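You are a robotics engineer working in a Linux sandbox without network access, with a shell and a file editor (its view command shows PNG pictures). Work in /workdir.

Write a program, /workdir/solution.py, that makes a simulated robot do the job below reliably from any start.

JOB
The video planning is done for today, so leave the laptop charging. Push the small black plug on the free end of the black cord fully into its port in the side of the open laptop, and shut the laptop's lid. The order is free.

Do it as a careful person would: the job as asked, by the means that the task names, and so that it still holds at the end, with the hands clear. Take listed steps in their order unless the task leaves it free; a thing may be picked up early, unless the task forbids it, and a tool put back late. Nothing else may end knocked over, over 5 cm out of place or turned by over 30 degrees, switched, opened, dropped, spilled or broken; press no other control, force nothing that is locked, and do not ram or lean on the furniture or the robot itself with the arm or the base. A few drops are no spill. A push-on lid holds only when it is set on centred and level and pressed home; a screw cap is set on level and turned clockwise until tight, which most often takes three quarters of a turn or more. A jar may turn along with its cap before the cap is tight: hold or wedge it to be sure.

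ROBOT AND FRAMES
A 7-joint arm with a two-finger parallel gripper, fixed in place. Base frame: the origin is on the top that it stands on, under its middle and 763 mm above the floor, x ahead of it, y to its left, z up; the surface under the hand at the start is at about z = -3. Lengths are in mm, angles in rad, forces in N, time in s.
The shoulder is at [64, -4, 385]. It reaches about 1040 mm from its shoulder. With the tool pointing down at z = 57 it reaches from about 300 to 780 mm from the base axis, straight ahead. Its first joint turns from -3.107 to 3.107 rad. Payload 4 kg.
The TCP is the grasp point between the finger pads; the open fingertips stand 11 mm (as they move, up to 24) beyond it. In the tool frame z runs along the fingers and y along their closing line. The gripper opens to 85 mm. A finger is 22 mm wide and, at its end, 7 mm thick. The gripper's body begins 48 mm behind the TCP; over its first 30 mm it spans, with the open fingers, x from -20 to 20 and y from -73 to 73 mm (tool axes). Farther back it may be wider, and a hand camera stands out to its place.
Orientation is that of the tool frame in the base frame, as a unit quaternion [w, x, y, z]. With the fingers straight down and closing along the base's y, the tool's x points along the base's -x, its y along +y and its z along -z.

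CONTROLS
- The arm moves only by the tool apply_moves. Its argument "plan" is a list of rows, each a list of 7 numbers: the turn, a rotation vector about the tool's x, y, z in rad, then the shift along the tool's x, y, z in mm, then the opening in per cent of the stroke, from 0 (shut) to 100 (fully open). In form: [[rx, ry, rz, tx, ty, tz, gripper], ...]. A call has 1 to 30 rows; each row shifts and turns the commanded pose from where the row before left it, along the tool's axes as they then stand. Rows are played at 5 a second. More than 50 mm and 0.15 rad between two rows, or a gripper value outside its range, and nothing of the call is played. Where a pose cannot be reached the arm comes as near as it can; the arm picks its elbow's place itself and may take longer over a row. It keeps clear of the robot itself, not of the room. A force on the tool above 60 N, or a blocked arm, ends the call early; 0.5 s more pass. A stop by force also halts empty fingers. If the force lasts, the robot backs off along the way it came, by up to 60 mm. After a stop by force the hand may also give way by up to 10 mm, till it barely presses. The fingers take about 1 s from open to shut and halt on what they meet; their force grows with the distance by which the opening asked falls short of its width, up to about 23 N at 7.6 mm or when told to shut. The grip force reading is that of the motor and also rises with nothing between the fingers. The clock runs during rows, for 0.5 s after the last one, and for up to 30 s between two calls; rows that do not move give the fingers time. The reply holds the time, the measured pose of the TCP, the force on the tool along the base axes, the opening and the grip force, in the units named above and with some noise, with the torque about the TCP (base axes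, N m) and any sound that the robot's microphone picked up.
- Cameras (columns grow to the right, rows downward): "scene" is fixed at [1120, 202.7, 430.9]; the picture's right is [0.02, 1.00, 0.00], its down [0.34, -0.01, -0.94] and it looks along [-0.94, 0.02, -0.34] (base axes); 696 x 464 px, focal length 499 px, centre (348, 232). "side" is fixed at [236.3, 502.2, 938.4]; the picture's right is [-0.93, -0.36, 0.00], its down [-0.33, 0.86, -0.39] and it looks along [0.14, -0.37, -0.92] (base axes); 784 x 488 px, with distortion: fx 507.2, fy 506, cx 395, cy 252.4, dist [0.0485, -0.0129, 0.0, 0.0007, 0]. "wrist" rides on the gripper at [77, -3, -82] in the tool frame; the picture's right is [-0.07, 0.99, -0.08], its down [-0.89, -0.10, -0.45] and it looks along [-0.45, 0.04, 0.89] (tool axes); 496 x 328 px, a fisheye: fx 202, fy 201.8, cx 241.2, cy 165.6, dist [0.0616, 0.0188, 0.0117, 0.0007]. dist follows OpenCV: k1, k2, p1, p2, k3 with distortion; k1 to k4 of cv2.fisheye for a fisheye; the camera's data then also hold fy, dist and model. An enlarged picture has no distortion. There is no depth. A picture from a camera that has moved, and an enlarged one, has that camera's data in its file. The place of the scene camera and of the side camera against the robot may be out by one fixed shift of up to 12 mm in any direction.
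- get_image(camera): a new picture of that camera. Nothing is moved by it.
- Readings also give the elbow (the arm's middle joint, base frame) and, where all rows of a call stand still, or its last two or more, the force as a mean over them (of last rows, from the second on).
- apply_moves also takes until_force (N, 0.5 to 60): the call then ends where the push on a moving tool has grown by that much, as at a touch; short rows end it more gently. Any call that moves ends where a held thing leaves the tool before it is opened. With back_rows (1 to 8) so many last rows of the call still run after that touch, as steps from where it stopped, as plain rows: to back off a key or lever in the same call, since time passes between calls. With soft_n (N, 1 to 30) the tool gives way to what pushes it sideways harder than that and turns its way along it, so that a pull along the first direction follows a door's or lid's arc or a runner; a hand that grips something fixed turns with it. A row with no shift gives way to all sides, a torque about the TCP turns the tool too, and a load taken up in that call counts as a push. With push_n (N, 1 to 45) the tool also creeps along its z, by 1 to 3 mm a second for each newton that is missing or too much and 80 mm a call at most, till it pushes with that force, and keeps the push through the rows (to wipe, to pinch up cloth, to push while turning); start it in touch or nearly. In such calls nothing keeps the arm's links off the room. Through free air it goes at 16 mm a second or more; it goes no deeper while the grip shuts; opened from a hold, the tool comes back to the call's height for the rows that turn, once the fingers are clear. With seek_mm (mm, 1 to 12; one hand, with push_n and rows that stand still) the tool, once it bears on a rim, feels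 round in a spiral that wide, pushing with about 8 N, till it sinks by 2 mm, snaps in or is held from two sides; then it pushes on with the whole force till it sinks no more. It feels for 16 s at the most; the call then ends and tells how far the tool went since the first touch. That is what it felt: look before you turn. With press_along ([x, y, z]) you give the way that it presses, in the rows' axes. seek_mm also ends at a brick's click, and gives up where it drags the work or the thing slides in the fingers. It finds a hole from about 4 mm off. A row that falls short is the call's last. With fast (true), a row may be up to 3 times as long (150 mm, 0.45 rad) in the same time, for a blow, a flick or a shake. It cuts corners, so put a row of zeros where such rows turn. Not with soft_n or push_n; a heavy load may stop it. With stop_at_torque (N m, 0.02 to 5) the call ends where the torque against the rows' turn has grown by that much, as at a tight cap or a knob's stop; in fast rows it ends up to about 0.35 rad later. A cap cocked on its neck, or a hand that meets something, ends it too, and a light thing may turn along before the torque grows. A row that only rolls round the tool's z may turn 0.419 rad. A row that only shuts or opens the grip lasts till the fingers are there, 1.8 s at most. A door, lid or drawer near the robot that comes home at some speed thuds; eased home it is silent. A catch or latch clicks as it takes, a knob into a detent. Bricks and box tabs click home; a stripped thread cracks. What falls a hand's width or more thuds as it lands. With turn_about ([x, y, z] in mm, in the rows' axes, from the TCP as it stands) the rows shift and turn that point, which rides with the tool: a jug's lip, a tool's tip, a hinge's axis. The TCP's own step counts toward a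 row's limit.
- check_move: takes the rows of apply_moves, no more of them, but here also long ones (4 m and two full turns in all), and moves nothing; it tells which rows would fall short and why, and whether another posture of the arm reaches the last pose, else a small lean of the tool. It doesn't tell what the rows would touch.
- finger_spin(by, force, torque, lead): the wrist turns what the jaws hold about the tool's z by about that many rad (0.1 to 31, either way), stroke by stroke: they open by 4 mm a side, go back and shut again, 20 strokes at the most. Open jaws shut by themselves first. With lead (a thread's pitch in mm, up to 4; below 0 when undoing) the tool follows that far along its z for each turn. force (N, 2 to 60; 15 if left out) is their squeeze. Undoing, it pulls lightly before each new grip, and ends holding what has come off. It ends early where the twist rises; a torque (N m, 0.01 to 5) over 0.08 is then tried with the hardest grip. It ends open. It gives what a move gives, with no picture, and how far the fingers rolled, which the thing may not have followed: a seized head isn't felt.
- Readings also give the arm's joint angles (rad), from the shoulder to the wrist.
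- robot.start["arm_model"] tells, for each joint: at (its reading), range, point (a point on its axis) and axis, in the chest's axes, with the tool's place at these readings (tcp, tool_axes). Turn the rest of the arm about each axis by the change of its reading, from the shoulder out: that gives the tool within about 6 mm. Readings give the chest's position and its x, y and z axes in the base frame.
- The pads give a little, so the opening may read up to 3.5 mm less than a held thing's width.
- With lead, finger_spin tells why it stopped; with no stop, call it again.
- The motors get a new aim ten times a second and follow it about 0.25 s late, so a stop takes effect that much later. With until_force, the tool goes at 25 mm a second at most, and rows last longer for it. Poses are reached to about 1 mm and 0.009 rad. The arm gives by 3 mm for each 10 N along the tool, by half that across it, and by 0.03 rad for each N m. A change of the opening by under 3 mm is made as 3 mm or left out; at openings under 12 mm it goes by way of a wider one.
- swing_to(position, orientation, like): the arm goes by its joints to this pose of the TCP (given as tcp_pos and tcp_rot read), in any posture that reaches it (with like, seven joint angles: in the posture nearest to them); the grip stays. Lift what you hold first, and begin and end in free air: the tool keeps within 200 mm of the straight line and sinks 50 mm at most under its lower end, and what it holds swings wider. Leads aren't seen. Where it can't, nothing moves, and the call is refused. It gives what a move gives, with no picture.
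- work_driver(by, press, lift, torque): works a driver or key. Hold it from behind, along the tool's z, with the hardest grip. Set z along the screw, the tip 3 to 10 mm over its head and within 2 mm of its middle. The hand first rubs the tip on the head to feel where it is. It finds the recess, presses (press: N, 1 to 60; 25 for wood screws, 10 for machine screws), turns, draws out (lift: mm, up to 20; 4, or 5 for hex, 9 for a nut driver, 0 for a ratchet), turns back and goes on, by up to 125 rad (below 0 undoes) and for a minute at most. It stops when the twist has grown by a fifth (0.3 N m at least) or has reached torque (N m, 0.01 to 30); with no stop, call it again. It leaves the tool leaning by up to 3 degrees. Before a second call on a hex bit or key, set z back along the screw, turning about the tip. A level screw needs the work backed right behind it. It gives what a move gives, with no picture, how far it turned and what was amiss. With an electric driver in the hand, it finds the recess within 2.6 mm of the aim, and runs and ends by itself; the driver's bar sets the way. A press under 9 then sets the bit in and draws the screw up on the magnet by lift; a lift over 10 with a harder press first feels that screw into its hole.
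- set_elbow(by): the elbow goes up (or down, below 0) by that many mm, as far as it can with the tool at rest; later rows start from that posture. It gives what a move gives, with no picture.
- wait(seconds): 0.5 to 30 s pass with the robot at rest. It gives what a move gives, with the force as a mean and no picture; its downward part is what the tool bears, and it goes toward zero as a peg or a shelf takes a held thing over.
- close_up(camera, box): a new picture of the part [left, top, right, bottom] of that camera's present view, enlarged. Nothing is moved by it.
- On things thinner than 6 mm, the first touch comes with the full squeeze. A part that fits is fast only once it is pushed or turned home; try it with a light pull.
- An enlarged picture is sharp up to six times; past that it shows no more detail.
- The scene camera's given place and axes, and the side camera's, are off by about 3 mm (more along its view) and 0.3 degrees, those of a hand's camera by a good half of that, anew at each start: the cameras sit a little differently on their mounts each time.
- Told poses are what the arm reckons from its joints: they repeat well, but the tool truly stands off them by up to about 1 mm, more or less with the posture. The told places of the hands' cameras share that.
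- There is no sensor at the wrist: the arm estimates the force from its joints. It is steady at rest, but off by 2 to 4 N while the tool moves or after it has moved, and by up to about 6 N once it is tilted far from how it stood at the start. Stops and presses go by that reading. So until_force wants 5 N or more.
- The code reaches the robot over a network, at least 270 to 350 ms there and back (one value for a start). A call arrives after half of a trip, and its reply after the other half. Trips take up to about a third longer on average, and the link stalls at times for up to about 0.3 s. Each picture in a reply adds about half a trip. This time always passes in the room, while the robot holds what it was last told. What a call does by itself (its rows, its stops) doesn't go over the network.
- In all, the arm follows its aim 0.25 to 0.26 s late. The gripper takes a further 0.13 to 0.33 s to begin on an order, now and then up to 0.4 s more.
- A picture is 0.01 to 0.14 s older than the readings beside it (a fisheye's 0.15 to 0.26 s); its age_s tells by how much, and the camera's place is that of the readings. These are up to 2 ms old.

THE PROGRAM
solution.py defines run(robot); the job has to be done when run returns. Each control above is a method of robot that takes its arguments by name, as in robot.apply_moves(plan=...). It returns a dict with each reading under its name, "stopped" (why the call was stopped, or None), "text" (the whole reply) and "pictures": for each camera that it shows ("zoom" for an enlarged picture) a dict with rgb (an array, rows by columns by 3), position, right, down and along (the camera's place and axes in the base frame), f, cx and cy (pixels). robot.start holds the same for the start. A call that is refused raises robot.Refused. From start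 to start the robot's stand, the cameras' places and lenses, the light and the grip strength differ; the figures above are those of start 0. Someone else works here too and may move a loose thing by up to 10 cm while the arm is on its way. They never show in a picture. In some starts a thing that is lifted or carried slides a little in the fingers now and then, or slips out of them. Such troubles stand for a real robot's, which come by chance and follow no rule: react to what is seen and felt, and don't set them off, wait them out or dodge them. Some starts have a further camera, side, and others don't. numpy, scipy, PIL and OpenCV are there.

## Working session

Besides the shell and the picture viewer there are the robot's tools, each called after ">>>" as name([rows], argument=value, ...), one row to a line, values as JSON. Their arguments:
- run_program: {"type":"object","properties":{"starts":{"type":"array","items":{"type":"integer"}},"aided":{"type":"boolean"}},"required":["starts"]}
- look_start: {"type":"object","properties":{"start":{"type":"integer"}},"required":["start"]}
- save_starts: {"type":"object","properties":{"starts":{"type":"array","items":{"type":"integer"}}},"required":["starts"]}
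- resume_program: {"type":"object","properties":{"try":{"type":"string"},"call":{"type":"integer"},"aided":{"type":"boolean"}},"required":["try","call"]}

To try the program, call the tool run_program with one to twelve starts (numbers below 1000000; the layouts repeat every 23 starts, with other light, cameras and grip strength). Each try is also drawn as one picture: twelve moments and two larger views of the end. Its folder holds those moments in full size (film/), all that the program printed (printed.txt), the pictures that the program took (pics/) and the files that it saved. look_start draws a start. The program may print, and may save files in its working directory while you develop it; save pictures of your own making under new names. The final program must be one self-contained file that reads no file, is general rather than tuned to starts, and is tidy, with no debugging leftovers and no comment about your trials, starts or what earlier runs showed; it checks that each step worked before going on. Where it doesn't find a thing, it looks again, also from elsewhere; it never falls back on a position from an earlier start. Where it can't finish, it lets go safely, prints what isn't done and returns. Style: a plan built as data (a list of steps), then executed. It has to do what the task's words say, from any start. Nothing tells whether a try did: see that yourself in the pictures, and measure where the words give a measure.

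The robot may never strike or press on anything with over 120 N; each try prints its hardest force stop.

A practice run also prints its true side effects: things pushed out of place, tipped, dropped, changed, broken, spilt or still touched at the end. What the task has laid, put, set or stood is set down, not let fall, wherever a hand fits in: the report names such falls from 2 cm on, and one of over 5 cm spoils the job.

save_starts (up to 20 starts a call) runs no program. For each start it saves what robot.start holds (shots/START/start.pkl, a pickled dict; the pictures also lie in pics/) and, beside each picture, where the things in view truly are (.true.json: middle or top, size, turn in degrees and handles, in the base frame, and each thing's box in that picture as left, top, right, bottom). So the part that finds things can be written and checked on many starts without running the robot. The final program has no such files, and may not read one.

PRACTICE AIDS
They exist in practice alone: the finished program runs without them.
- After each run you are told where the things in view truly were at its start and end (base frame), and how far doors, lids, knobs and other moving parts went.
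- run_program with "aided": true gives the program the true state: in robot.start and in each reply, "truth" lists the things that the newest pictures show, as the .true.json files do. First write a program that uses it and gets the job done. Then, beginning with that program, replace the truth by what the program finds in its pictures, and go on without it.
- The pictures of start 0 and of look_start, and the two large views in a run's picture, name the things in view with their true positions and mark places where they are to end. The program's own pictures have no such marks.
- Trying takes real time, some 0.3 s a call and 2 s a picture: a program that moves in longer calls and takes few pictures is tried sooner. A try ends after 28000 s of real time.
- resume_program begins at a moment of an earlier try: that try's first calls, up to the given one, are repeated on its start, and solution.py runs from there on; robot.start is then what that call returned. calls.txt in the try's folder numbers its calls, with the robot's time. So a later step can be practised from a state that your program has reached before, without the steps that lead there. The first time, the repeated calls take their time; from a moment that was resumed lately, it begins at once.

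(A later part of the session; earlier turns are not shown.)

```bash
cd /workdir && wc dev/final.py && diff dev/final.py solution.py && sed -n 1,420p dev/final.py
```

```text
  776  4178 35455 dev/final.py
"""Plugs the charger into the laptop and shuts the laptop's lid.

Everything is found with the wrist camera and by touch. Lengths are in mm, angles in rad and
forces in N; places are in the base frame. PLAN, at the end, lists the steps.
"""
from collections import Counter
from dataclasses import dataclass
from typing import Callable

import cv2
import numpy as np
from scipy.ndimage import gaussian_filter1d
from scipy.optimize import least_squares
from scipy.spatial.transform import Rotation

UP = np.array([0.0, 0.0, 1.0])
DEGREE = np.pi / 180

# The robot.
SHOULDER = np.array([60.0, 0.0, 385.0])
ELBOW_UP = [0.6, 0.4, 0.0, 1.4, 0.0, 1.3, -0.4]
STROKE = 85.0
FINGERTIP = 23.5        # how far the nearly shut fingers stand beyond the TCP
CLEAR_HEIGHT = 290.0    # with the TCP this high, the hand passes over the open lid
CLEAR_REACH = 650.0     # how far from the shoulder it gets at that height
LOOKOUTS = [(400, 250, 370), (400, 30, 370), (330, 430, 370), (560, 250, 370), (400, -220, 370)]

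# The rough build of the laptop and the plug.
DECK_WIDTH, DECK_DEPTH = 304.0, 210.0
DECK_HEIGHT, SHUT_HEIGHT, PORT_HEIGHT = 11.0, 18.0, 7.1    # over the table
HINGE_INSET = 2.0                   # from the deck's back edge
LID_INSET = 0.4                     # of the shut lid's top from the deck's side
LID_MIDDLE, LID_BACK = 4.3, 7.3     # off the plane through the hinge
BODY_LENGTH, BODY_WIDTH, BODY_HEIGHT, PIN_LENGTH = 26.0, 11.0, 10.0, 10.0

# How they are handled.
PLUG_OPENING = 28.0
GRIP_SETBACK = 5.0      # from the body's middle to the pads' middle: keeps the fingers off the laptop
REGRIP_SETBACK = 3.0    # so much farther back for a second push
CARRY_HEIGHT = 17.0
PORT_RISE = 1.8         # how much higher the hand is at the port than where it took the plug
ENTERED_GAP = 8.3       # the widest gap between body and laptop with the pin's tip in the port
HOME_GAP = 1.1          # and with the plug home
OVERSHOOT = 8.0         # the arm is springy, so aiming this far past home makes the push
MOST_SHOVE = 30.0       # how far pushing the plug may move the laptop in all
LID_BITE = 42.0         # how far the fingers reach over the lid's top edge
UPRIGHT, LOW = 90 * DEGREE, 54 * DEGREE


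class Setback(Exception):
    """A step's check showed that the step didn't work."""


def require(condition, otherwise):
    if not condition:
        raise Setback(otherwise)


# ---------------------------------------------------------------------------------- geometry

def heading(yaw):
    return np.array([np.cos(yaw), np.sin(yaw), 0.0])


def level_axes(yaw):
    return heading(yaw), heading(yaw + np.pi / 2)


def at_height(point, height):
    return np.array([point[0], point[1], height])


def turned(axis, angle):
    return Rotation.from_rotvec(axis * angle).as_matrix()


def pointing_down(yaw, lean=0.0):
    """Tool axes with the camera's side toward `yaw` and the fingers leaning that way by `lean`."""
    ahead, left = level_axes(yaw)
    return turned(left, -lean) @ np.column_stack([ahead, -left, -UP])


def span(low, high, step):
    return np.arange(low, high + step / 2, step)


def plane(origin, row_axis, rows, column_axis, columns):
    """A grid of points in space, rows by columns by 3."""
    return origin + rows[:, None, None] * row_axis + columns[None, :, None] * column_axis


@dataclass
class Laptop:
    """The middle of the laptop's level top, the way that its port faces, and its size."""
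    middle: np.ndarray
    yaw: float
    width: float
    depth: float

    @property
    def side(self):
        return level_axes(self.yaw)[0]

    @property
    def back(self):
        return level_axes(self.yaw)[1]

    @property
    def hinge(self):
        return self.middle + self.back * (self.depth / 2 - HINGE_INSET)

    @property
    def lid_length(self):
        return self.depth - HINGE_INSET

    def edges(self):
        """For each edge: its outward normal, its distance from the middle and half its length."""
        w, d = self.width / 2, self.depth / 2
        return [(self.side, w, d), (-self.side, w, d), (self.back, d, w), (-self.back, d, w)]

    def on_lid(self, angle, radius, off=0.0, along=0.0):
        """A point of the lid when open by `angle`: `radius` from the hinge, `off` toward its back."""
        return self.hinge + self.side * along + turned(self.side, -angle) @ (UP * off - self.back * radius)


# ------------------------------------------------------------------------------------ seeing

class View:
    """A picture that is read by places in space instead of by pixels."""

    def __init__(self, picture):
        self.lens = picture
        self.position = np.array(picture["position"], float)
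        self.axes = np.array([picture["right"], picture["down"], picture["along"]], float)
        self.grey = np.asarray(picture["rgb"], np.float32).mean(axis=2)

    def pixels(self, points):
        x, y, z = np.moveaxis((points - self.position) @ self.axes.T, -1, 0)
        lens = self.lens
        if lens.get("model") == "fisheye":
            radius = np.hypot(x, y) + 1e-9
            angle = np.arctan2(radius, z)
            scale = angle * np.polyval([*lens["dist"][::-1], 1.0], angle ** 2) / radius
        else:
            scale = 1 / np.maximum(z, 1.0)
        return lens["cx"] + lens["f"] * x * scale, lens["cy"] + lens.get("fy", lens["f"]) * y * scale

    def covers(self, points):
        u, v = self.pixels(points)
        height, width = self.grey.shape
        return (u > 1) & (u < width - 2) & (v > 1) & (v < height - 2)

    def brightness(self, grid):
        u, v = self.pixels(grid)
        return cv2.remap(self.grey, np.float32(u), np.float32(v), cv2.INTER_LINEAR,
                         borderMode=cv2.BORDER_REPLICATE)

    def tone(self, grid):
        """Log brightness, whose differences hardly depend on the light."""
        return np.log(self.brightness(grid) + 10)


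def along_ray(eye, points, height):
    """Where the lines of sight through `points` reach `height`."""
    rays = points - eye
    return eye + rays * (height - eye[2]) / rays[..., 2:]


def spot_deck(view, near):
    """The deck-sized bright rectangle with the clearest four edges: (fit from 0 to 1, laptop)."""
    step, best = 3.0, (0.0, None)
    ticks = span(-360, 360, step)
    for yaw in span(-40, 40, 2) * DEGREE:
        side, back = level_axes(yaw)
        grid = plane(near, back, ticks, side, ticks)
        tone = cv2.GaussianBlur(view.tone(grid), (0, 0), 0.8)
        rise_back, rise_side = (np.clip(rise / 0.2, -1, 1) for rise in np.gradient(tone))
        rise_side = cv2.blur(rise_side, (1, int(0.9 * DECK_DEPTH / step) | 1))
        rise_back = cv2.blur(rise_back, (int(0.9 * DECK_WIDTH / step) | 1, 1))
        for scale in span(0.92, 1.08, 0.02):
            w, d = (round(scale * size / 2 / step) for size in (DECK_WIDTH, DECK_DEPTH))
            edges = np.array([np.roll(rise_side, w, 1), -np.roll(rise_side, -w, 1),
                              np.roll(rise_back, d, 0), -np.roll(rise_back, -d, 0)])
            fit = (edges.min(axis=0) + edges.mean(axis=0))[d:-d, w:-w] / 2
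            row, column = np.unravel_index(fit.argmax(), fit.shape)
            if fit.max() > best[0]:
                best = fit.max(), Laptop(grid[row + d, column + w], yaw, 2 * w * step, 2 * d * step)
    return best


def edge_points(view, near, normal, stations, reach):
    """Where the view falls from bright to dark along `normal`, at stations along a level edge."""
    grid = plane(near, np.cross(UP, normal), stations, normal, span(-reach, reach, 0.2))
    slope = gaussian_filter1d(view.brightness(grid), 3, axis=1, order=1, mode="nearest")
    return grid[np.arange(len(grid)), slope.argmin(axis=1)]


def fit_deck(views, laptop):
    """Fits place, height, turn and size to several views: (share of edge points that agree, laptop)."""
    def misfit(values, sightings):
        trial = Laptop(values[:3], *values[3:])
        errors = [[(trial.width - DECK_WIDTH) / 5]]
        for eye, edge, points in sightings:
            normal, distance, _ = trial.edges()[edge]
            errors.append((along_ray(eye, points, trial.middle[2]) - trial.middle) @ normal - distance)
        return np.concatenate(errors)

    for reach in (9, 4):
        seen = []
        for view in views:
            for index, (outward, offset, half) in enumerate(laptop.edges()):
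                found = edge_points(view, laptop.middle + outward * offset, outward,
                                    np.linspace(-0.75, 0.75, 25) * half, reach)
                seen.append((view.position, index, found[view.covers(found)]))
        fit = least_squares(misfit, [*laptop.middle, laptop.yaw, laptop.width, laptop.depth], args=(seen,),
                            loss="soft_l1", f_scale=0.5, x_scale=[1, 1, 1, 0.01, 1, 1])
        laptop = Laptop(fit.x[:3], *fit.x[3:])
    return np.mean(np.abs(fit.fun) < 1.5), laptop


def spot_lid(views, laptop):
    """The opening at which all views show the lid's bright top rim over its black frame: (fit, angle)."""
    angles = span(70, 145, 0.25) * DEGREE
    stations = np.linspace(-0.3, 0.42, 15)[:, None] * laptop.width * laptop.side
    best = (0.0, None)
    for radius in laptop.lid_length + span(-8, 6, 1):
        rim = np.array([laptop.on_lid(angle, radius, 1.5) + stations for angle in angles])
        fit = 1.0
        for view in views:
            outward = np.cross(laptop.side, rim - view.position)
            outward /= np.linalg.norm(outward, axis=2, keepdims=True)
            bright, *dark = (view.tone(rim + outward * by) for by in (1.2, -1.2, -3.5))
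            fit = fit * np.tanh(np.maximum(bright - np.max(dark, axis=0), 0)).mean(axis=1) ** (1 / len(views))
        if fit.max() > best[0]:
            best = fit.max(), angles[fit.argmax()]
    return best


@dataclass
class Pattern:
    """How a thing looks in a plane. A patch is (from, to) along the first axis, then the second."""
    contrasts: list     # (brighter patch, darker patch, a clear difference in tone)
    plain: tuple = ()   # patches of even tone


def mirrored(bright, dark, contrast):
    """A contrast together with its mirror image across the first axis."""
    def flip(patch):
        return patch[0], patch[1], -patch[3], -patch[2]
    return [(bright, dark, contrast), (flip(bright), flip(dark), contrast)]


# From above, about the body's middle, first axis toward the cord: a flat top with dark edges.
BODY = Pattern([*mirrored((-11, 0, 3, 4.4), (-11, 0, 4.8, 5.8), 0.2),
                *mirrored((0, 11, 3, 4.4), (0, 11, 4.8, 5.8), 0.2),
                ((10.4, 11.8, -4, 4), (12.2, 13.4, -5, 5), 0.2)],
               plain=((-10, 9, -2.2, 2.2),))
# The same with the shiny pin ahead of it.
PLUG = Pattern([*BODY.contrasts,
                *mirrored((-22, -18, -0.7, 0.7), (-22, -18, 1.4, 4.2), 0.4),
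                *mirrored((-18, -14, -0.7, 0.7), (-18, -14, 1.4, 4.2), 0.4),
                ((-22.6, -19, -0.7, 0.7), (-27, -23.4, -1.6, 1.6), 0.3),
                ((-17, -13.4, -0.7, 0.7), (-11, 11, -3, 3), 0.4)],
               plain=BODY.plain)
# The pin alone, about its tip, as it shows between the fingers.
PIN = Pattern([*mirrored((0, 6, -1.6, 1.6), (0, 6, 1.9, 3.4), 0.5),
               ((-1.3, 0.7, -1, 1), (-2.9, -1.4, -1, 1), 0.5)])
# In the laptop's side, first axis upward: a small black square under the bright top.
PORT = Pattern([*mirrored((-2, 2, 3.6, 5.2), (-1.4, 2.4, -2.2, 2.2), 0.4),
                *mirrored((-1.4, 2.2, 2.4, 4.4), (-1.4, 2.2, 0.4, 2.4), 0.4),
                ((2.8, 4.2, -2, 2), (0.6, 2.6, -2, 2), 0.4),
                ((-4.4, -2, -2, 2), (-1.4, 2.4, -2, 2), 0.4),
                ((12.6, 16, -3, 3), (2.8, 4.2, -3, 3), 0.4)],
               plain=((3.2, 4, -3, 3),))


def best_match(view, pattern, near, axes, reach, step):
    """Where in a plane round `near` the view fits the pattern best: (fit from 0 to 1, place)."""
    patches = np.abs([patch for pair in pattern.contrasts for patch in pair[:2]])
    rim = np.ceil([patches[:, :2].max() / step, patches[:, 2:].max() / step]).astype(int) + 1
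    count = np.round(np.array(reach) / step).astype(int)
    rows, columns = ((np.arange(-n, n) + 0.5) * step for n in rim + count)
    sums, squares = cv2.integral2(view.tone(plane(near, axes[0], rows, axes[1], columns)))

    def mean(patch, table=sums):
        x0, x1, y0, y1 = np.round(np.array(patch) / step).astype(int) + np.repeat(rim, 2)
        a, b, c, d = (table[x:x + 2 * count[0] + 1, y:y + 2 * count[1] + 1] for x in (x0, x1) for y in (y0, y1))
        return np.float32(a - b - c + d) / np.float32((x1 - x0) * (y1 - y0))

    fit = 1.0
    for bright, dark, contrast in pattern.contrasts:
        fit = fit * np.tanh(np.maximum(mean(bright) - mean(dark), 0) / contrast)
    for patch in pattern.plain:
        fit = fit * np.exp((mean(patch) ** 2 - mean(patch, squares)) / 0.07 ** 2)
    offset = (np.unravel_index(fit.argmax(), fit.shape) - count) * step
    return fit.max() ** (1 / len(pattern.contrasts)), near + offset @ np.array(axes)


def best_turned_match(view, pattern, near, yaws, reach, step):
    """The same for a level pattern whose turn isn't known: (fit, place, yaw)."""
    matches = [(*best_match(view, pattern, near, level_axes(yaw), (reach, reach), step), yaw) for yaw in yaws]
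    return max(matches, key=lambda match: match[0])


# ------------------------------------------------------------------------------------ moving

class Arm:
    """Moves the hand to poses, each (position, axes), and keeps its readings and what was heard."""

    def __init__(self, robot):
        self.robot = robot
        self.sounds = ""
        self.read(robot.start)
        self.aim = self.position, self.axes
        self.opening = min(self.width, STROKE)
        self.first_view, self.first_pose = self.look_round(), self.aim

    def read(self, reply):
        self.position = np.array(reply["tcp_pos"], float)
        self.axes = Rotation.from_quat(np.roll(reply["tcp_rot"], -1)).as_matrix()
        self.width = reply["grip_width"]
        self.sounds += str(reply.get("heard") or "")

    def rows(self, way, step):
        """Rows that lead in straight lines from the present aim through the poses of `way`."""
        (position, axes), rows = self.aim, []
        for goal, goal_axes in way:
            shift, turn = goal - position, Rotation.from_matrix(axes.T @ goal_axes).as_rotvec()
            count = int(max(np.linalg.norm(shift) / step, np.linalg.norm(turn) / 0.14)) + 1
            for _ in range(count):
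                rows.append(np.r_[turn / count, axes.T @ shift / count, 100 * self.opening / STROKE].tolist())
                axes = axes @ turned(turn, 1 / count)
            position = goal
        return rows

    def can_follow(self, *way):
        return "would fall short" not in self.robot.check_move(plan=self.rows(way, 100)[:30])["text"]

    def try_move(self, *way, step=45, **options):
        """Follows `way` by `step` a row, comes to rest, and tells whether it got to the end."""
        rows = self.rows([*way, way[-1]], step)
        for first in range(0, len(rows), 30):
            reply = self.robot.apply_moves(plan=rows[first:first + 30], **options)
            self.read(reply)
            if reply["stopped"] or "out of reach" in reply["text"]:
                break
        else:
            if np.linalg.norm(self.position - way[-1][0]) < 20:
                self.aim = way[-1]
                return True
        self.aim = self.position, self.axes
        return False

    def move(self, *way, **options):
        require(self.try_move(*way, **options), "the hand was stopped on its way")

    def shifted(self, by):
        return self.aim[0] + by, self.aim[1]

    def swing(self, position, axes):
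        turn = np.roll(Rotation.from_matrix(axes).as_quat(), 1)
        reply = self.robot.swing_to(position=position.tolist(), orientation=turn.tolist(), like=ELBOW_UP)
        self.read(reply)
        self.aim = (self.position, self.axes) if reply["stopped"] else (position, axes)

    def grip(self, opening):
        self.opening = opening
        self.try_move(self.aim)

    def feel_down(self, distance, force):
        """Lowers the hand slowly and tells whether it met something."""
        return not self.try_move(self.shifted(-UP * distance), step=2, until_force=force)

    @staticmethod
    def high_over(point, height=CLEAR_HEIGHT):
        """The place above `point`, clear of what is on the table, or the nearest one in reach."""
        out = at_height(point - SHOULDER, 0)
        return at_height(SHOULDER + out * min(1, CLEAR_REACH / np.linalg.norm(out)), height)

    def rise(self):
        position, axes = self.aim
        if position[2] < CLEAR_HEIGHT - 5:
            self.try_move(self.shifted(UP * 40), (self.high_over(position), axes))

    def hover(self, point, yaw, height=CLEAR_HEIGHT):
        """Brings the camera straight over `point`, as nearly as the arm can."""
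        position, first_axes = self.first_pose
        axes = pointing_down(yaw)
        camera = axes @ first_axes.T @ (self.first_view.position - position)
        self.rise()
        self.try_move((self.high_over(point - camera, height), axes))

    def look_round(self):
        return View(self.robot.get_image(camera="wrist")["pictures"]["wrist"])

    def look_at(self, point, radius):
        """An enlarged view of what lies within `radius` of `point`."""
        view, (position, axes) = self.first_view, self.first_pose
        point = position + axes @ self.axes.T @ (point - self.position)
        size = np.array(view.grey.shape[::-1])
        half = max(view.lens["f"] * np.arctan(radius / np.linalg.norm(point - view.position)), size[0] / 12)
        half = np.minimum(half, size / 2)
        middle = np.clip(view.pixels(point), half, size - half)
        box = [int(edge) for edge in (*(middle - half), *(middle + half))]
        return View(self.robot.close_up(camera="wrist", box=box)["pictures"]["zoom"])


# ----------------------------------------------------------------------------------- the job

class Job:
    """The steps, and what they have found out so far. Each step raises Setback if it didn't work."""

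    def __init__(self, robot):
        self.arm = Arm(robot)
        self.laptop = None
        self.seen_table = None      # the table's height by the camera
        self.felt_table = None      # and by the fingers
        self.port = None            # the middle of the port's mouth
        self.plug = None            # the middle of the lying plug's body
        self.plug_yaw = None        # the way from its pin to its cord
```

```bash
cd /workdir && sed -n 420,780p dev/final.py; cat dev/wrap.py; cat dev/sum.sh
```

```text
        self.plug_yaw = None        # the way from its pin to its cord
        self.lean = 0.0             # of the hand that holds the plug
        self.holds_plug = False
        self.grip_height = None     # of the TCP when it took the plug
        self.pin = None             # the held pin's tip, in tool axes
        self.pin_as_taken = None
        self.gap = None             # between the plug's body and the laptop
        self.shoved = 0.0           # how far pushing the plug has moved the laptop
        self.lid_angle = None
        self.on_lid = False         # whether the fingers are astride the lid

    # The laptop and its port.

    def find_laptop(self):
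        arm = self.arm
        arm.rise()
        arm.grip(STROKE)
        for lookout in np.array(LOOKOUTS, float):
            arm.swing(lookout, pointing_down(0))
            fit, laptop = spot_deck(arm.look_round(), at_height(lookout, DECK_HEIGHT) - 40 * heading(0))
            if fit < 0.65:
                continue
            views = []
            for out in (90, 270):
                arm.hover(laptop.middle + laptop.side * out, laptop.yaw, 330)
                views.append(arm.look_at(laptop.middle + laptop.side * 20, 200))
            agreed, laptop = fit_deck(views, laptop)
            if agreed > 0.75 and abs(laptop.width / DECK_WIDTH - 1) < 0.1:
                self.laptop = laptop
                self.seen_table = laptop.middle[2] - (SHUT_HEIGHT if self.lid_angle == 0 else DECK_HEIGHT)
                return
        raise Setback("the laptop isn't to be seen")

    def see_port(self, view, near, reach, least_fit):
        fit, place = best_match(view, PORT, near, (UP, self.laptop.back), (8, reach), 0.2)
        if fit > least_fit:
            self.port = along_ray(view.position, place, near[2])
        return fit > least_fit

    def find_port(self):
        arm, laptop = self.arm, self.laptop
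        axes = pointing_down(laptop.yaw)
        wall = at_height(laptop.middle + laptop.side * laptop.width / 2, self.seen_table + PORT_HEIGHT)
        arm.move((arm.high_over(wall + laptop.side * 80 + laptop.back * 55), axes))
        for along, out in ((55, 70), (70, 55), (0, 70), (-55, 70)):
            near = wall + laptop.back * along
            arm.move((near + laptop.side * out + UP * 45, axes))
            if self.see_port(arm.look_at(near, 50), near, 32, 0.8):
                return
        raise Setback("the port isn't to be seen")

    # The plug.

    def find_plug(self):
        arm, laptop = self.arm, self.laptop
        for out, along in ((130, -20), (60, 40), (130, 170), (130, -210), (300, 80), (300, -120)):
            near = at_height(self.port + laptop.side * out + laptop.back * along, self.seen_table + BODY_HEIGHT - 1)
            arm.hover(near, laptop.yaw)
            fit, place, yaw = best_turned_match(arm.look_at(near, 160), PLUG, near,
                                                span(-180, 175, 5) * DEGREE, 140, 0.7)
            if fit < 0.6:
                continue
            arm.hover(place, laptop.yaw)
            fit, self.plug, self.plug_yaw = best_turned_match(arm.look_at(place, 50), PLUG, place,
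                                                              yaw + span(-8, 8, 0.5) * DEGREE, 15, 0.2)
            if fit > 0.75:
                return
        raise Setback("the plug isn't to be seen")

    def over_plug(self, height, lean):
        """The hand's pose with its fingertips `height` over the table where they grip the body."""
        axes = pointing_down(self.plug_yaw, lean)
        tips = at_height(self.plug + heading(self.plug_yaw) * GRIP_SETBACK, self.seen_table + height)
        return tips - axes[:, 2] * FINGERTIP, axes

    def reach_over_plug(self, opening):
        """Brings the fingers close over the plug, leaning no more than the arm's reach calls for."""
        arm = self.arm
        arm.opening = opening
        for self.lean in (0.0, 0.15, 0.3):
            place, axes = self.over_plug(25, self.lean)
            way = [(arm.high_over(place), axes), (place + UP * 80, axes), (place, axes)]
            if arm.can_follow(*way, (self.over_plug(0, self.lean)[0] * 1.02, axes)):
                break
        arm.move(*way)

    def held_tip(self):
        return self.arm.position + self.arm.axes @ self.pin

    def see_pin(self, view, near, yaw):
        fit, tip = best_match(view, PIN, near, level_axes(yaw), (9, 7), 0.1)
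        seen = fit > 0.35
        self.pin = self.arm.axes.T @ ((tip if seen else near) - self.arm.position)
        return seen

    def pick_up_plug(self):
        arm, yaw = self.arm, self.plug_yaw
        self.reach_over_plug(PLUG_OPENING)
        require(arm.feel_down(40, 6), "the fingers didn't reach the table")
        table = arm.position[2] - FINGERTIP * np.cos(self.lean) - 11 * np.sin(self.lean)
        require(abs(table - self.seen_table) < 11, "the fingers met something over the table")
        arm.move(arm.shifted(UP * 2))
        arm.grip(0)
        self.holds_plug, self.grip_height = True, arm.position[2]
        require(abs(arm.width - BODY_WIDTH) < 3, "the fingers didn't close on the plug's body")
        tip = at_height(self.plug - heading(yaw) * (BODY_LENGTH / 2 + PIN_LENGTH), self.seen_table + BODY_HEIGHT / 2)
        self.see_pin(arm.look_at(tip, 25), tip, yaw)
        self.pin_as_taken, self.felt_table = self.pin, table

    def before_port(self, gap, above=0.0):
        """The hand's pose with the pin's tip `gap` short of the port and `above` its axis."""
        axes = pointing_down(self.laptop.yaw, self.lean)
        height = self.grip_height + PORT_RISE + above
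        return at_height(self.port + self.laptop.side * gap - axes @ self.pin, height), axes

    def check_hold(self, view):
        require(self.see_pin(view, self.held_tip(), self.laptop.yaw), "the pin doesn't show between the fingers")
        require(abs(self.pin[0] - self.pin_as_taken[0]) < 1.3, "the plug has slid in the fingers")

    def bring_plug_to_port(self):
        arm = self.arm
        lifted = arm.shifted(UP * CARRY_HEIGHT)
        arm.move(lifted, step=10)
        arm.move(self.before_port(38, CARRY_HEIGHT - PORT_RISE), step=20)
        require(arm.width > BODY_WIDTH - 3, "the plug has slipped out of the fingers")
        view = arm.look_at(self.port, 35)
        if not self.see_port(view, self.port, 6, 0.65):
            arm.move(lifted, step=20)
            raise Setback("the port isn't where it was")
        require(self.lean == 0, "the plug has to be taken again, with the hand upright")
        self.check_hold(view)
        arm.move(self.before_port(20, CARRY_HEIGHT - PORT_RISE))

    def note_gap(self, view, root, stations):
        """Measures how far the laptop's side lies ahead of the pin's root, and so how far the laptop has slid."""
        side = self.laptop.side
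        edge = edge_points(view, at_height(root - side * 14, self.laptop.middle[2]), side, np.array(stations), 20)
        self.gap = max(0, np.median((root - edge) @ side) - (LID_INSET if self.lid_angle == 0 else 0))
        slid = (self.port - root) @ side + self.gap
        self.port, self.shoved = self.port - side * slid, self.shoved + slid

    def push(self, distance):
        """One brisk stroke: under a slow one a laptop on a smooth table creeps away."""
        self.arm.try_move(self.arm.shifted(-self.laptop.side * distance))

    def push_and_look(self, distance):
        self.push(distance)
        root = self.held_tip() + self.laptop.side * PIN_LENGTH
        self.note_gap(self.arm.look_at(root, 25), root, (-3.5, -3, 3, 3.5))

    def enter_port(self):
        """Feeds in just the pin's tip, so that a miss doesn't shove the laptop; after one, aims higher or lower."""
        arm = self.arm
        arm.sounds = ""
        for above in (0.0, 0.4, -0.4, 0.9, -0.9):
            arm.move(self.before_port(9, above), step=7)
            view = arm.look_at(self.port, 35)
            self.check_hold(view)
            require(self.see_port(view, self.port, 4, 0.5), "the port isn't where it was")
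            require(self.shoved < MOST_SHOVE, "the laptop keeps sliding away")
            arm.move(self.before_port(3, above))
            self.push_and_look(8)
            if self.gap < ENTERED_GAP:
                return
        self.draw_back()

    def draw_back(self):
        self.arm.move(self.before_port(25), step=7)
        raise Setback("the pin doesn't go into the port")

    def release_plug(self):
        """Takes nearly all of the push off, without pulling, and opens."""
        arm, side = self.arm, self.laptop.side
        arm.try_move(arm.shifted(side * max(0, (arm.position - arm.aim[0]) @ side - 1)))
        arm.grip(PLUG_OPENING)
        self.holds_plug = False

    def push_plug_home(self):
        for _ in range(3):
            self.push_and_look(self.gap + OVERSHOOT)
            if self.gap > PIN_LENGTH / 2 and "snap" not in self.arm.sounds:
                self.draw_back()
            if ("snap" in self.arm.sounds and self.gap < HOME_GAP) or self.shoved > MOST_SHOVE:
                break
        self.release_plug()

    def make_sure_of_plug(self):
        """Checks from above that the body lies against the laptop, and pushes again if it doesn't."""
        arm, laptop = self.arm, self.laptop
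        for pushes_left in (2, 1, 0):
            arm.hover(self.port, laptop.yaw)
            near = self.port + laptop.side * BODY_LENGTH / 2 + UP * (BODY_HEIGHT / 2 - 1)
            view = arm.look_at(near, 60)
            fit, body, _ = best_turned_match(view, BODY, near, laptop.yaw + span(-6, 6, 1) * DEGREE, 25, 0.2)
            require(fit > 0.6, "the plug isn't at the port")
            self.port = self.port + laptop.back * ((body - near) @ laptop.back)
            self.note_gap(view, body - laptop.side * BODY_LENGTH / 2, (-12, -10, -8, 8, 10, 12))
            if self.gap < HOME_GAP:
                return
            require(pushes_left and self.gap < ENTERED_GAP and self.shoved < MOST_SHOVE, "the plug isn't fully in")
            place, axes = self.before_port(self.gap - PIN_LENGTH + REGRIP_SETBACK)
            arm.opening = PLUG_OPENING
            arm.move((arm.high_over(place), axes), (place + UP * 20, axes))
            arm.move((place, axes), step=4, until_force=8)
            arm.grip(0)
            self.push(self.gap + OVERSHOOT)
            self.release_plug()

    # The lid.

    def measure_lid(self):
        arm, laptop = self.arm, self.laptop
        for stations in ((-150, 70), (-220, -60)):
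            views = []
            for along in stations:
                arm.hover(laptop.hinge + laptop.side * 110 + laptop.back * along, laptop.yaw, 350)
                views.append(arm.look_at(laptop.on_lid(115 * DEGREE, laptop.lid_length, along=30), 150))
            fit, angle = spot_lid(views, laptop)
            if fit > 0.45:
                self.lid_angle = angle
                return
        raise Setback("the lid's top edge isn't to be seen")

    def astride_lid(self, angle, hold, bite=LID_BITE, askew=0.0):
        """The hand's pose with its fingertips `bite` past the lid's top edge.

        `hold` is (place along the edge, lean in the lid's plane); `askew` tips the hand forward out of that plane.
        """
        laptop, (along, lean) = self.laptop, hold
        square = turned(laptop.side, UPRIGHT - angle) @ pointing_down(laptop.yaw, lean)
        axes = turned(laptop.side, askew) @ square
        tips = laptop.on_lid(angle, laptop.lid_length, LID_MIDDLE, along) + (square if bite > 0 else axes)[:, 2] * bite
        return tips - axes[:, 2] * FINGERTIP, axes

    def turn_lid(self, goal, holds):
        """Grips the lid's top edge and turns it about the hinge: unlike a push, that leaves the laptop in place."""
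        arm, angle = self.arm, self.lid_angle
        if angle < goal + 3 * DEGREE:
            return
        askew = max(0, angle - 107 * DEGREE)
        for hold in holds:
            way_in = [self.astride_lid(angle, hold, -35, askew)]
            way_in += [self.astride_lid(angle, hold, LID_BITE * part, askew * (1 - part)) for part in (0, 0.5, 1)]
            if arm.can_follow(*way_in, *(self.astride_lid(a, hold) for a in np.linspace(angle, goal, 4)[1:]),
                              self.astride_lid(goal, hold, -25)):
                break
        else:
            raise Setback("the lid's top edge is out of reach")
        arm.opening = 50
        arm.move(way_in[0])
        self.on_lid = True
        arm.move(*way_in[1:], step=5, until_force=10)
        arm.grip(0)
        require(1.5 < arm.width < 10, "the fingers didn't close on the lid")
        arrived = arm.try_move(*(self.astride_lid(a, hold) for a in np.linspace(angle, goal, 14)[1:]))
        self.lid_angle = np.arctan2(-arm.axes[2, 2], arm.axes[:, 2] @ self.laptop.back)
        require(arrived and arm.width > 1.5, "the lid didn't follow the hand")
        self.leave_lid()

    def leave_lid(self):
        self.arm.grip(max(self.arm.opening, 26))
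        self.arm.try_move(self.arm.shifted(-self.arm.axes[:, 2] * (LID_BITE + 25)), step=25)
        self.on_lid = False

    def bring_lid_upright(self):
        self.turn_lid(UPRIGHT, [(0, 0.3), (60, 0.5), (-60, 0.3), (110, 0.65), (0, 0.6), (-100, 0.5)])

    def tip_lid_forward(self):
        along = np.clip(SHOULDER[0] + 360 - self.laptop.hinge[0], -110, 110)
        self.turn_lid(LOW, [(along, 0.0), (110, -0.25), (along, 0.3), (110, -0.5)])

    def press_lid_shut(self):
        """Follows the lid down with the shut fingertips on its back, then presses until it lies on the deck."""
        arm, laptop = self.arm, self.laptop
        axes = pointing_down(laptop.yaw)
        along = np.clip(SHOULDER[0] + 320 - laptop.hinge[0], -90, 90)
        arc = [(laptop.on_lid(angle, 0.8 * laptop.lid_length, LID_BACK, along) + laptop.back * 7 + UP * FINGERTIP, axes)
               for angle in np.linspace(self.lid_angle + 4 * DEGREE, 4 * DEGREE, 16)]
        arm.opening = 0
        arm.move(arm.shifted(UP * 30), (arc[0][0] + UP * 80, axes), (arc[0][0] + UP * 10, axes))
        arm.sounds = ""
        arm.move(*arc)
        for force in (8, 25, 45):
            require(arm.feel_down(30, force), "the lid isn't under the fingers")
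            if "click" in arm.sounds:
                break
        table = self.seen_table if self.felt_table is None else self.felt_table
        proud = arm.position[2] - FINGERTIP - SHUT_HEIGHT - table
        require(abs(proud) < (8 if "click" in arm.sounds else 3), "the lid doesn't lie on the deck")
        self.lid_angle = 0
        arm.rise()

    def let_go(self):
        """Sets down or frees whatever the hand has, and lifts the hand clear."""
        arm = self.arm
        if self.on_lid:
            self.leave_lid()
        if self.holds_plug:
            if arm.width > 2:
                arm.feel_down(arm.position[2] - self.grip_height, 6)
            arm.grip(PLUG_OPENING)
            self.holds_plug = False
        arm.rise()


# ---------------------------------------------------------------------------------- the plan

@dataclass
class Step:
    goal: str           # the part of the job that the step serves
    action: Callable
    back: int           # how many steps to go back after a setback
    tries: int = 3


PLUG_IN, SHUT_LID = "plug the charger in", "shut the lid"

PLAN = [
    Step(PLUG_IN, Job.find_laptop, back=0, tries=2),
    Step(PLUG_IN, Job.find_port, back=1),
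    Step(PLUG_IN, Job.find_plug, back=2, tries=2),
    Step(PLUG_IN, Job.pick_up_plug, back=1, tries=5),
    Step(PLUG_IN, Job.bring_plug_to_port, back=4, tries=7),
    Step(PLUG_IN, Job.enter_port, back=5, tries=5),
    Step(PLUG_IN, Job.push_plug_home, back=6),
    Step(PLUG_IN, Job.make_sure_of_plug, back=7, tries=2),
    Step(SHUT_LID, Job.find_laptop, back=0, tries=2),
    Step(SHUT_LID, Job.measure_lid, back=1),
    Step(SHUT_LID, Job.bring_lid_upright, back=2),
    Step(SHUT_LID, Job.tip_lid_forward, back=0),
    Step(SHUT_LID, Job.press_lid_shut, back=0),
    Step(PLUG_IN, Job.make_sure_of_plug, back=13, tries=2),
]


def run(robot):
    job, setbacks, given_up = Job(robot), Counter(), {}
    index = 0
    while index < len(PLAN):
        step = PLAN[index]
        try:
            if step.goal not in given_up and not (step.goal == SHUT_LID and job.lid_angle == 0):
                step.action(job)
            index += 1
        except (Setback, robot.Refused) as trouble:
            print(f"{step.action.__name__}: {trouble}")
            job.let_go()
            setbacks[index] += 1
            if setbacks[index] < step.tries:
                index -= step.back
            else:
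                given_up[step.goal] = trouble
    job.let_go()
    for goal, trouble in given_up.items():
        print(f"Not done: {goal} ({trouble}).")
    if not given_up:
        print("The plug is home and the lid is shut.")

# ======== dev logging wrapper
import pickle, time
np.set_printoptions(suppress=True, precision=2, linewidth=200)
LOG = open('log.txt', 'w')
def log(*a): print(*a, file=LOG, flush=True)
TRUTH = {}; STATE = {'n': 0, 'depth': 0, 't': 0}
def fmt(x):
    if isinstance(x, tuple): return ' '.join(fmt(y) for y in x)
    if isinstance(x, (float, np.floating)): return f'{x:.3f}'
    if isinstance(x, Laptop): return f'hinge {x.hinge} yaw {x.yaw/DEGREE:.2f} {x.width:.1f}x{x.depth:.1f}'
    return str(x)
def traced(f):
    def g(*a, **k):
        STATE['depth'] += 1
        try: r = f(*a, **k)
        finally: STATE['depth'] -= 1
        if not STATE['depth']:
            pat = [n for n in ('BODY', 'PLUG', 'PIN', 'PORT') if len(a) > 1 and a[1] is globals()[n]]
            log('   ', f.__name__, *pat, f'v{STATE["n"]}', fmt(r), ('d', r[1] - a[2])[1] if pat else '')
        return r
    return g
for _n in ('spot_deck', 'fit_deck', 'spot_lid', 'best_match', 'best_turned_match'): globals()[_n] = traced(globals()[_n])
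_ng = Job.note_gap
def wall_gap(job, *a): _ng(job, *a); return float(job.gap), float(job.shoved)
Job.note_gap = traced(wall_gap)
class Spy:
    def __init__(s, r): s.r = r; s.start = r.start; s.Refused = r.Refused; s.note(r.start)
    def note(s, rep):
        for t in rep.get('truth') or []: TRUTH[t['name']] = t
    def __getattr__(s, name):
        def call(**k):
            rep = getattr(s.r, name)(**k); s.note(rep); STATE['t'] = rep.get('time_s', STATE['t'])
            if name in ('close_up', 'get_image'):
                STATE['n'] += 1; pickle.dump({'pictures': rep['pictures'], 'truth': list(TRUTH.values())}, open(f'v{STATE["n"]}.pkl', 'wb'))
            elif name == 'check_move':
                if 'fall short' in rep['text']: log('    check', rep['text'][:200])
            else:
                log('      mv', rep['tcp_pos'], 'F', rep['contact_force'], 'w', rep['grip_width'], rep.get('heard') or '', (rep['stopped'] or '')[:90], *[v for k_, v in rep.items() if 'reach' in k_])
            return rep
        return call
def truth():
    if 'laptop lid' not in TRUTH or 'charging plug' not in TRUTH: return ''
    lid, pl = TRUTH['laptop lid'], TRUTH['charging plug']; ax = -np.array(lid['axis']); ax /= np.linalg.norm(ax)
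    d = np.array(pl['centre']) - lid['pivot']
    return f"piv {lid['pivot']} lid {lid['now']} ({lid['now']*DEGREE:.3f}) plug {pl['centre']} {pl['yaw']-90} tilt {pl['tilt']} seat {d@ax-165:.1f}"
def stepped(f):
    def g(job):
        log(f.__name__, 't', STATE['t'], truth())
        try: HOOK(f.__name__, job); f(job)
        except Exception as e: log('  SETBACK', repr(e)); raise
    g.__name__ = f.__name__
    return g
def HOOK(name, job): pass
_run = run
def run(robot):
    for s in PLAN: s.action = stepped(s.action)
    _run(Spy(robot)); log('END', STATE['t'], truth())
#!/bin/bash
# compact summary of dev logs
for d in "$@"; do echo "== $d: $(cat $d/printed.txt | tr '\n' '|')"
python3 - "$d" <<'P'
import sys,re
out=[]
for l in open(sys.argv[1]+'/log.txt'):
    w=l.split()
    if not w: continue
    if w[0] in('spot_deck','fit_deck'): out.append(f"{w[0][:3]} {float(w[2]):.2f}")
    elif w[0]=='spot_lid': out.append(f"lid {float(w[2]):.2f}@{w[3]}")
    elif w[0] in('best_match','best_turned_match'): out.append(f"{w[1]} {float(w[3]):.2f}")
    elif w[0]=='wall_gap': out.append(f"GAP {float(w[2]):.1f}/{float(w[-1]):.0f}")
    elif w[0]=='SETBACK': out.append('!!'+l.strip())
    elif w[0]=='mv':
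        for k in('snap','pop','click','thud'):
            if k in l: out.append('<'+k+(' F'+l.split('F [')[1].split(',')[0] if k=='snap' else '')+'>')
    elif w[0]=='END': out.append('\n   '+l.strip())
print('   '+' '.join(out))
P
done
```

```bash
cd /workdir && cp dev/final.py solution.py && python3 -m pyflakes solution.py 2>&1 | head; awk 'length>120{print FILENAME": "FNR": "length}' solution.py; ls runs | tail -5
```

```text
python3.13: No module named pyflakes
026_start114
026_start119
027_start114
027_start119
028_start114
```

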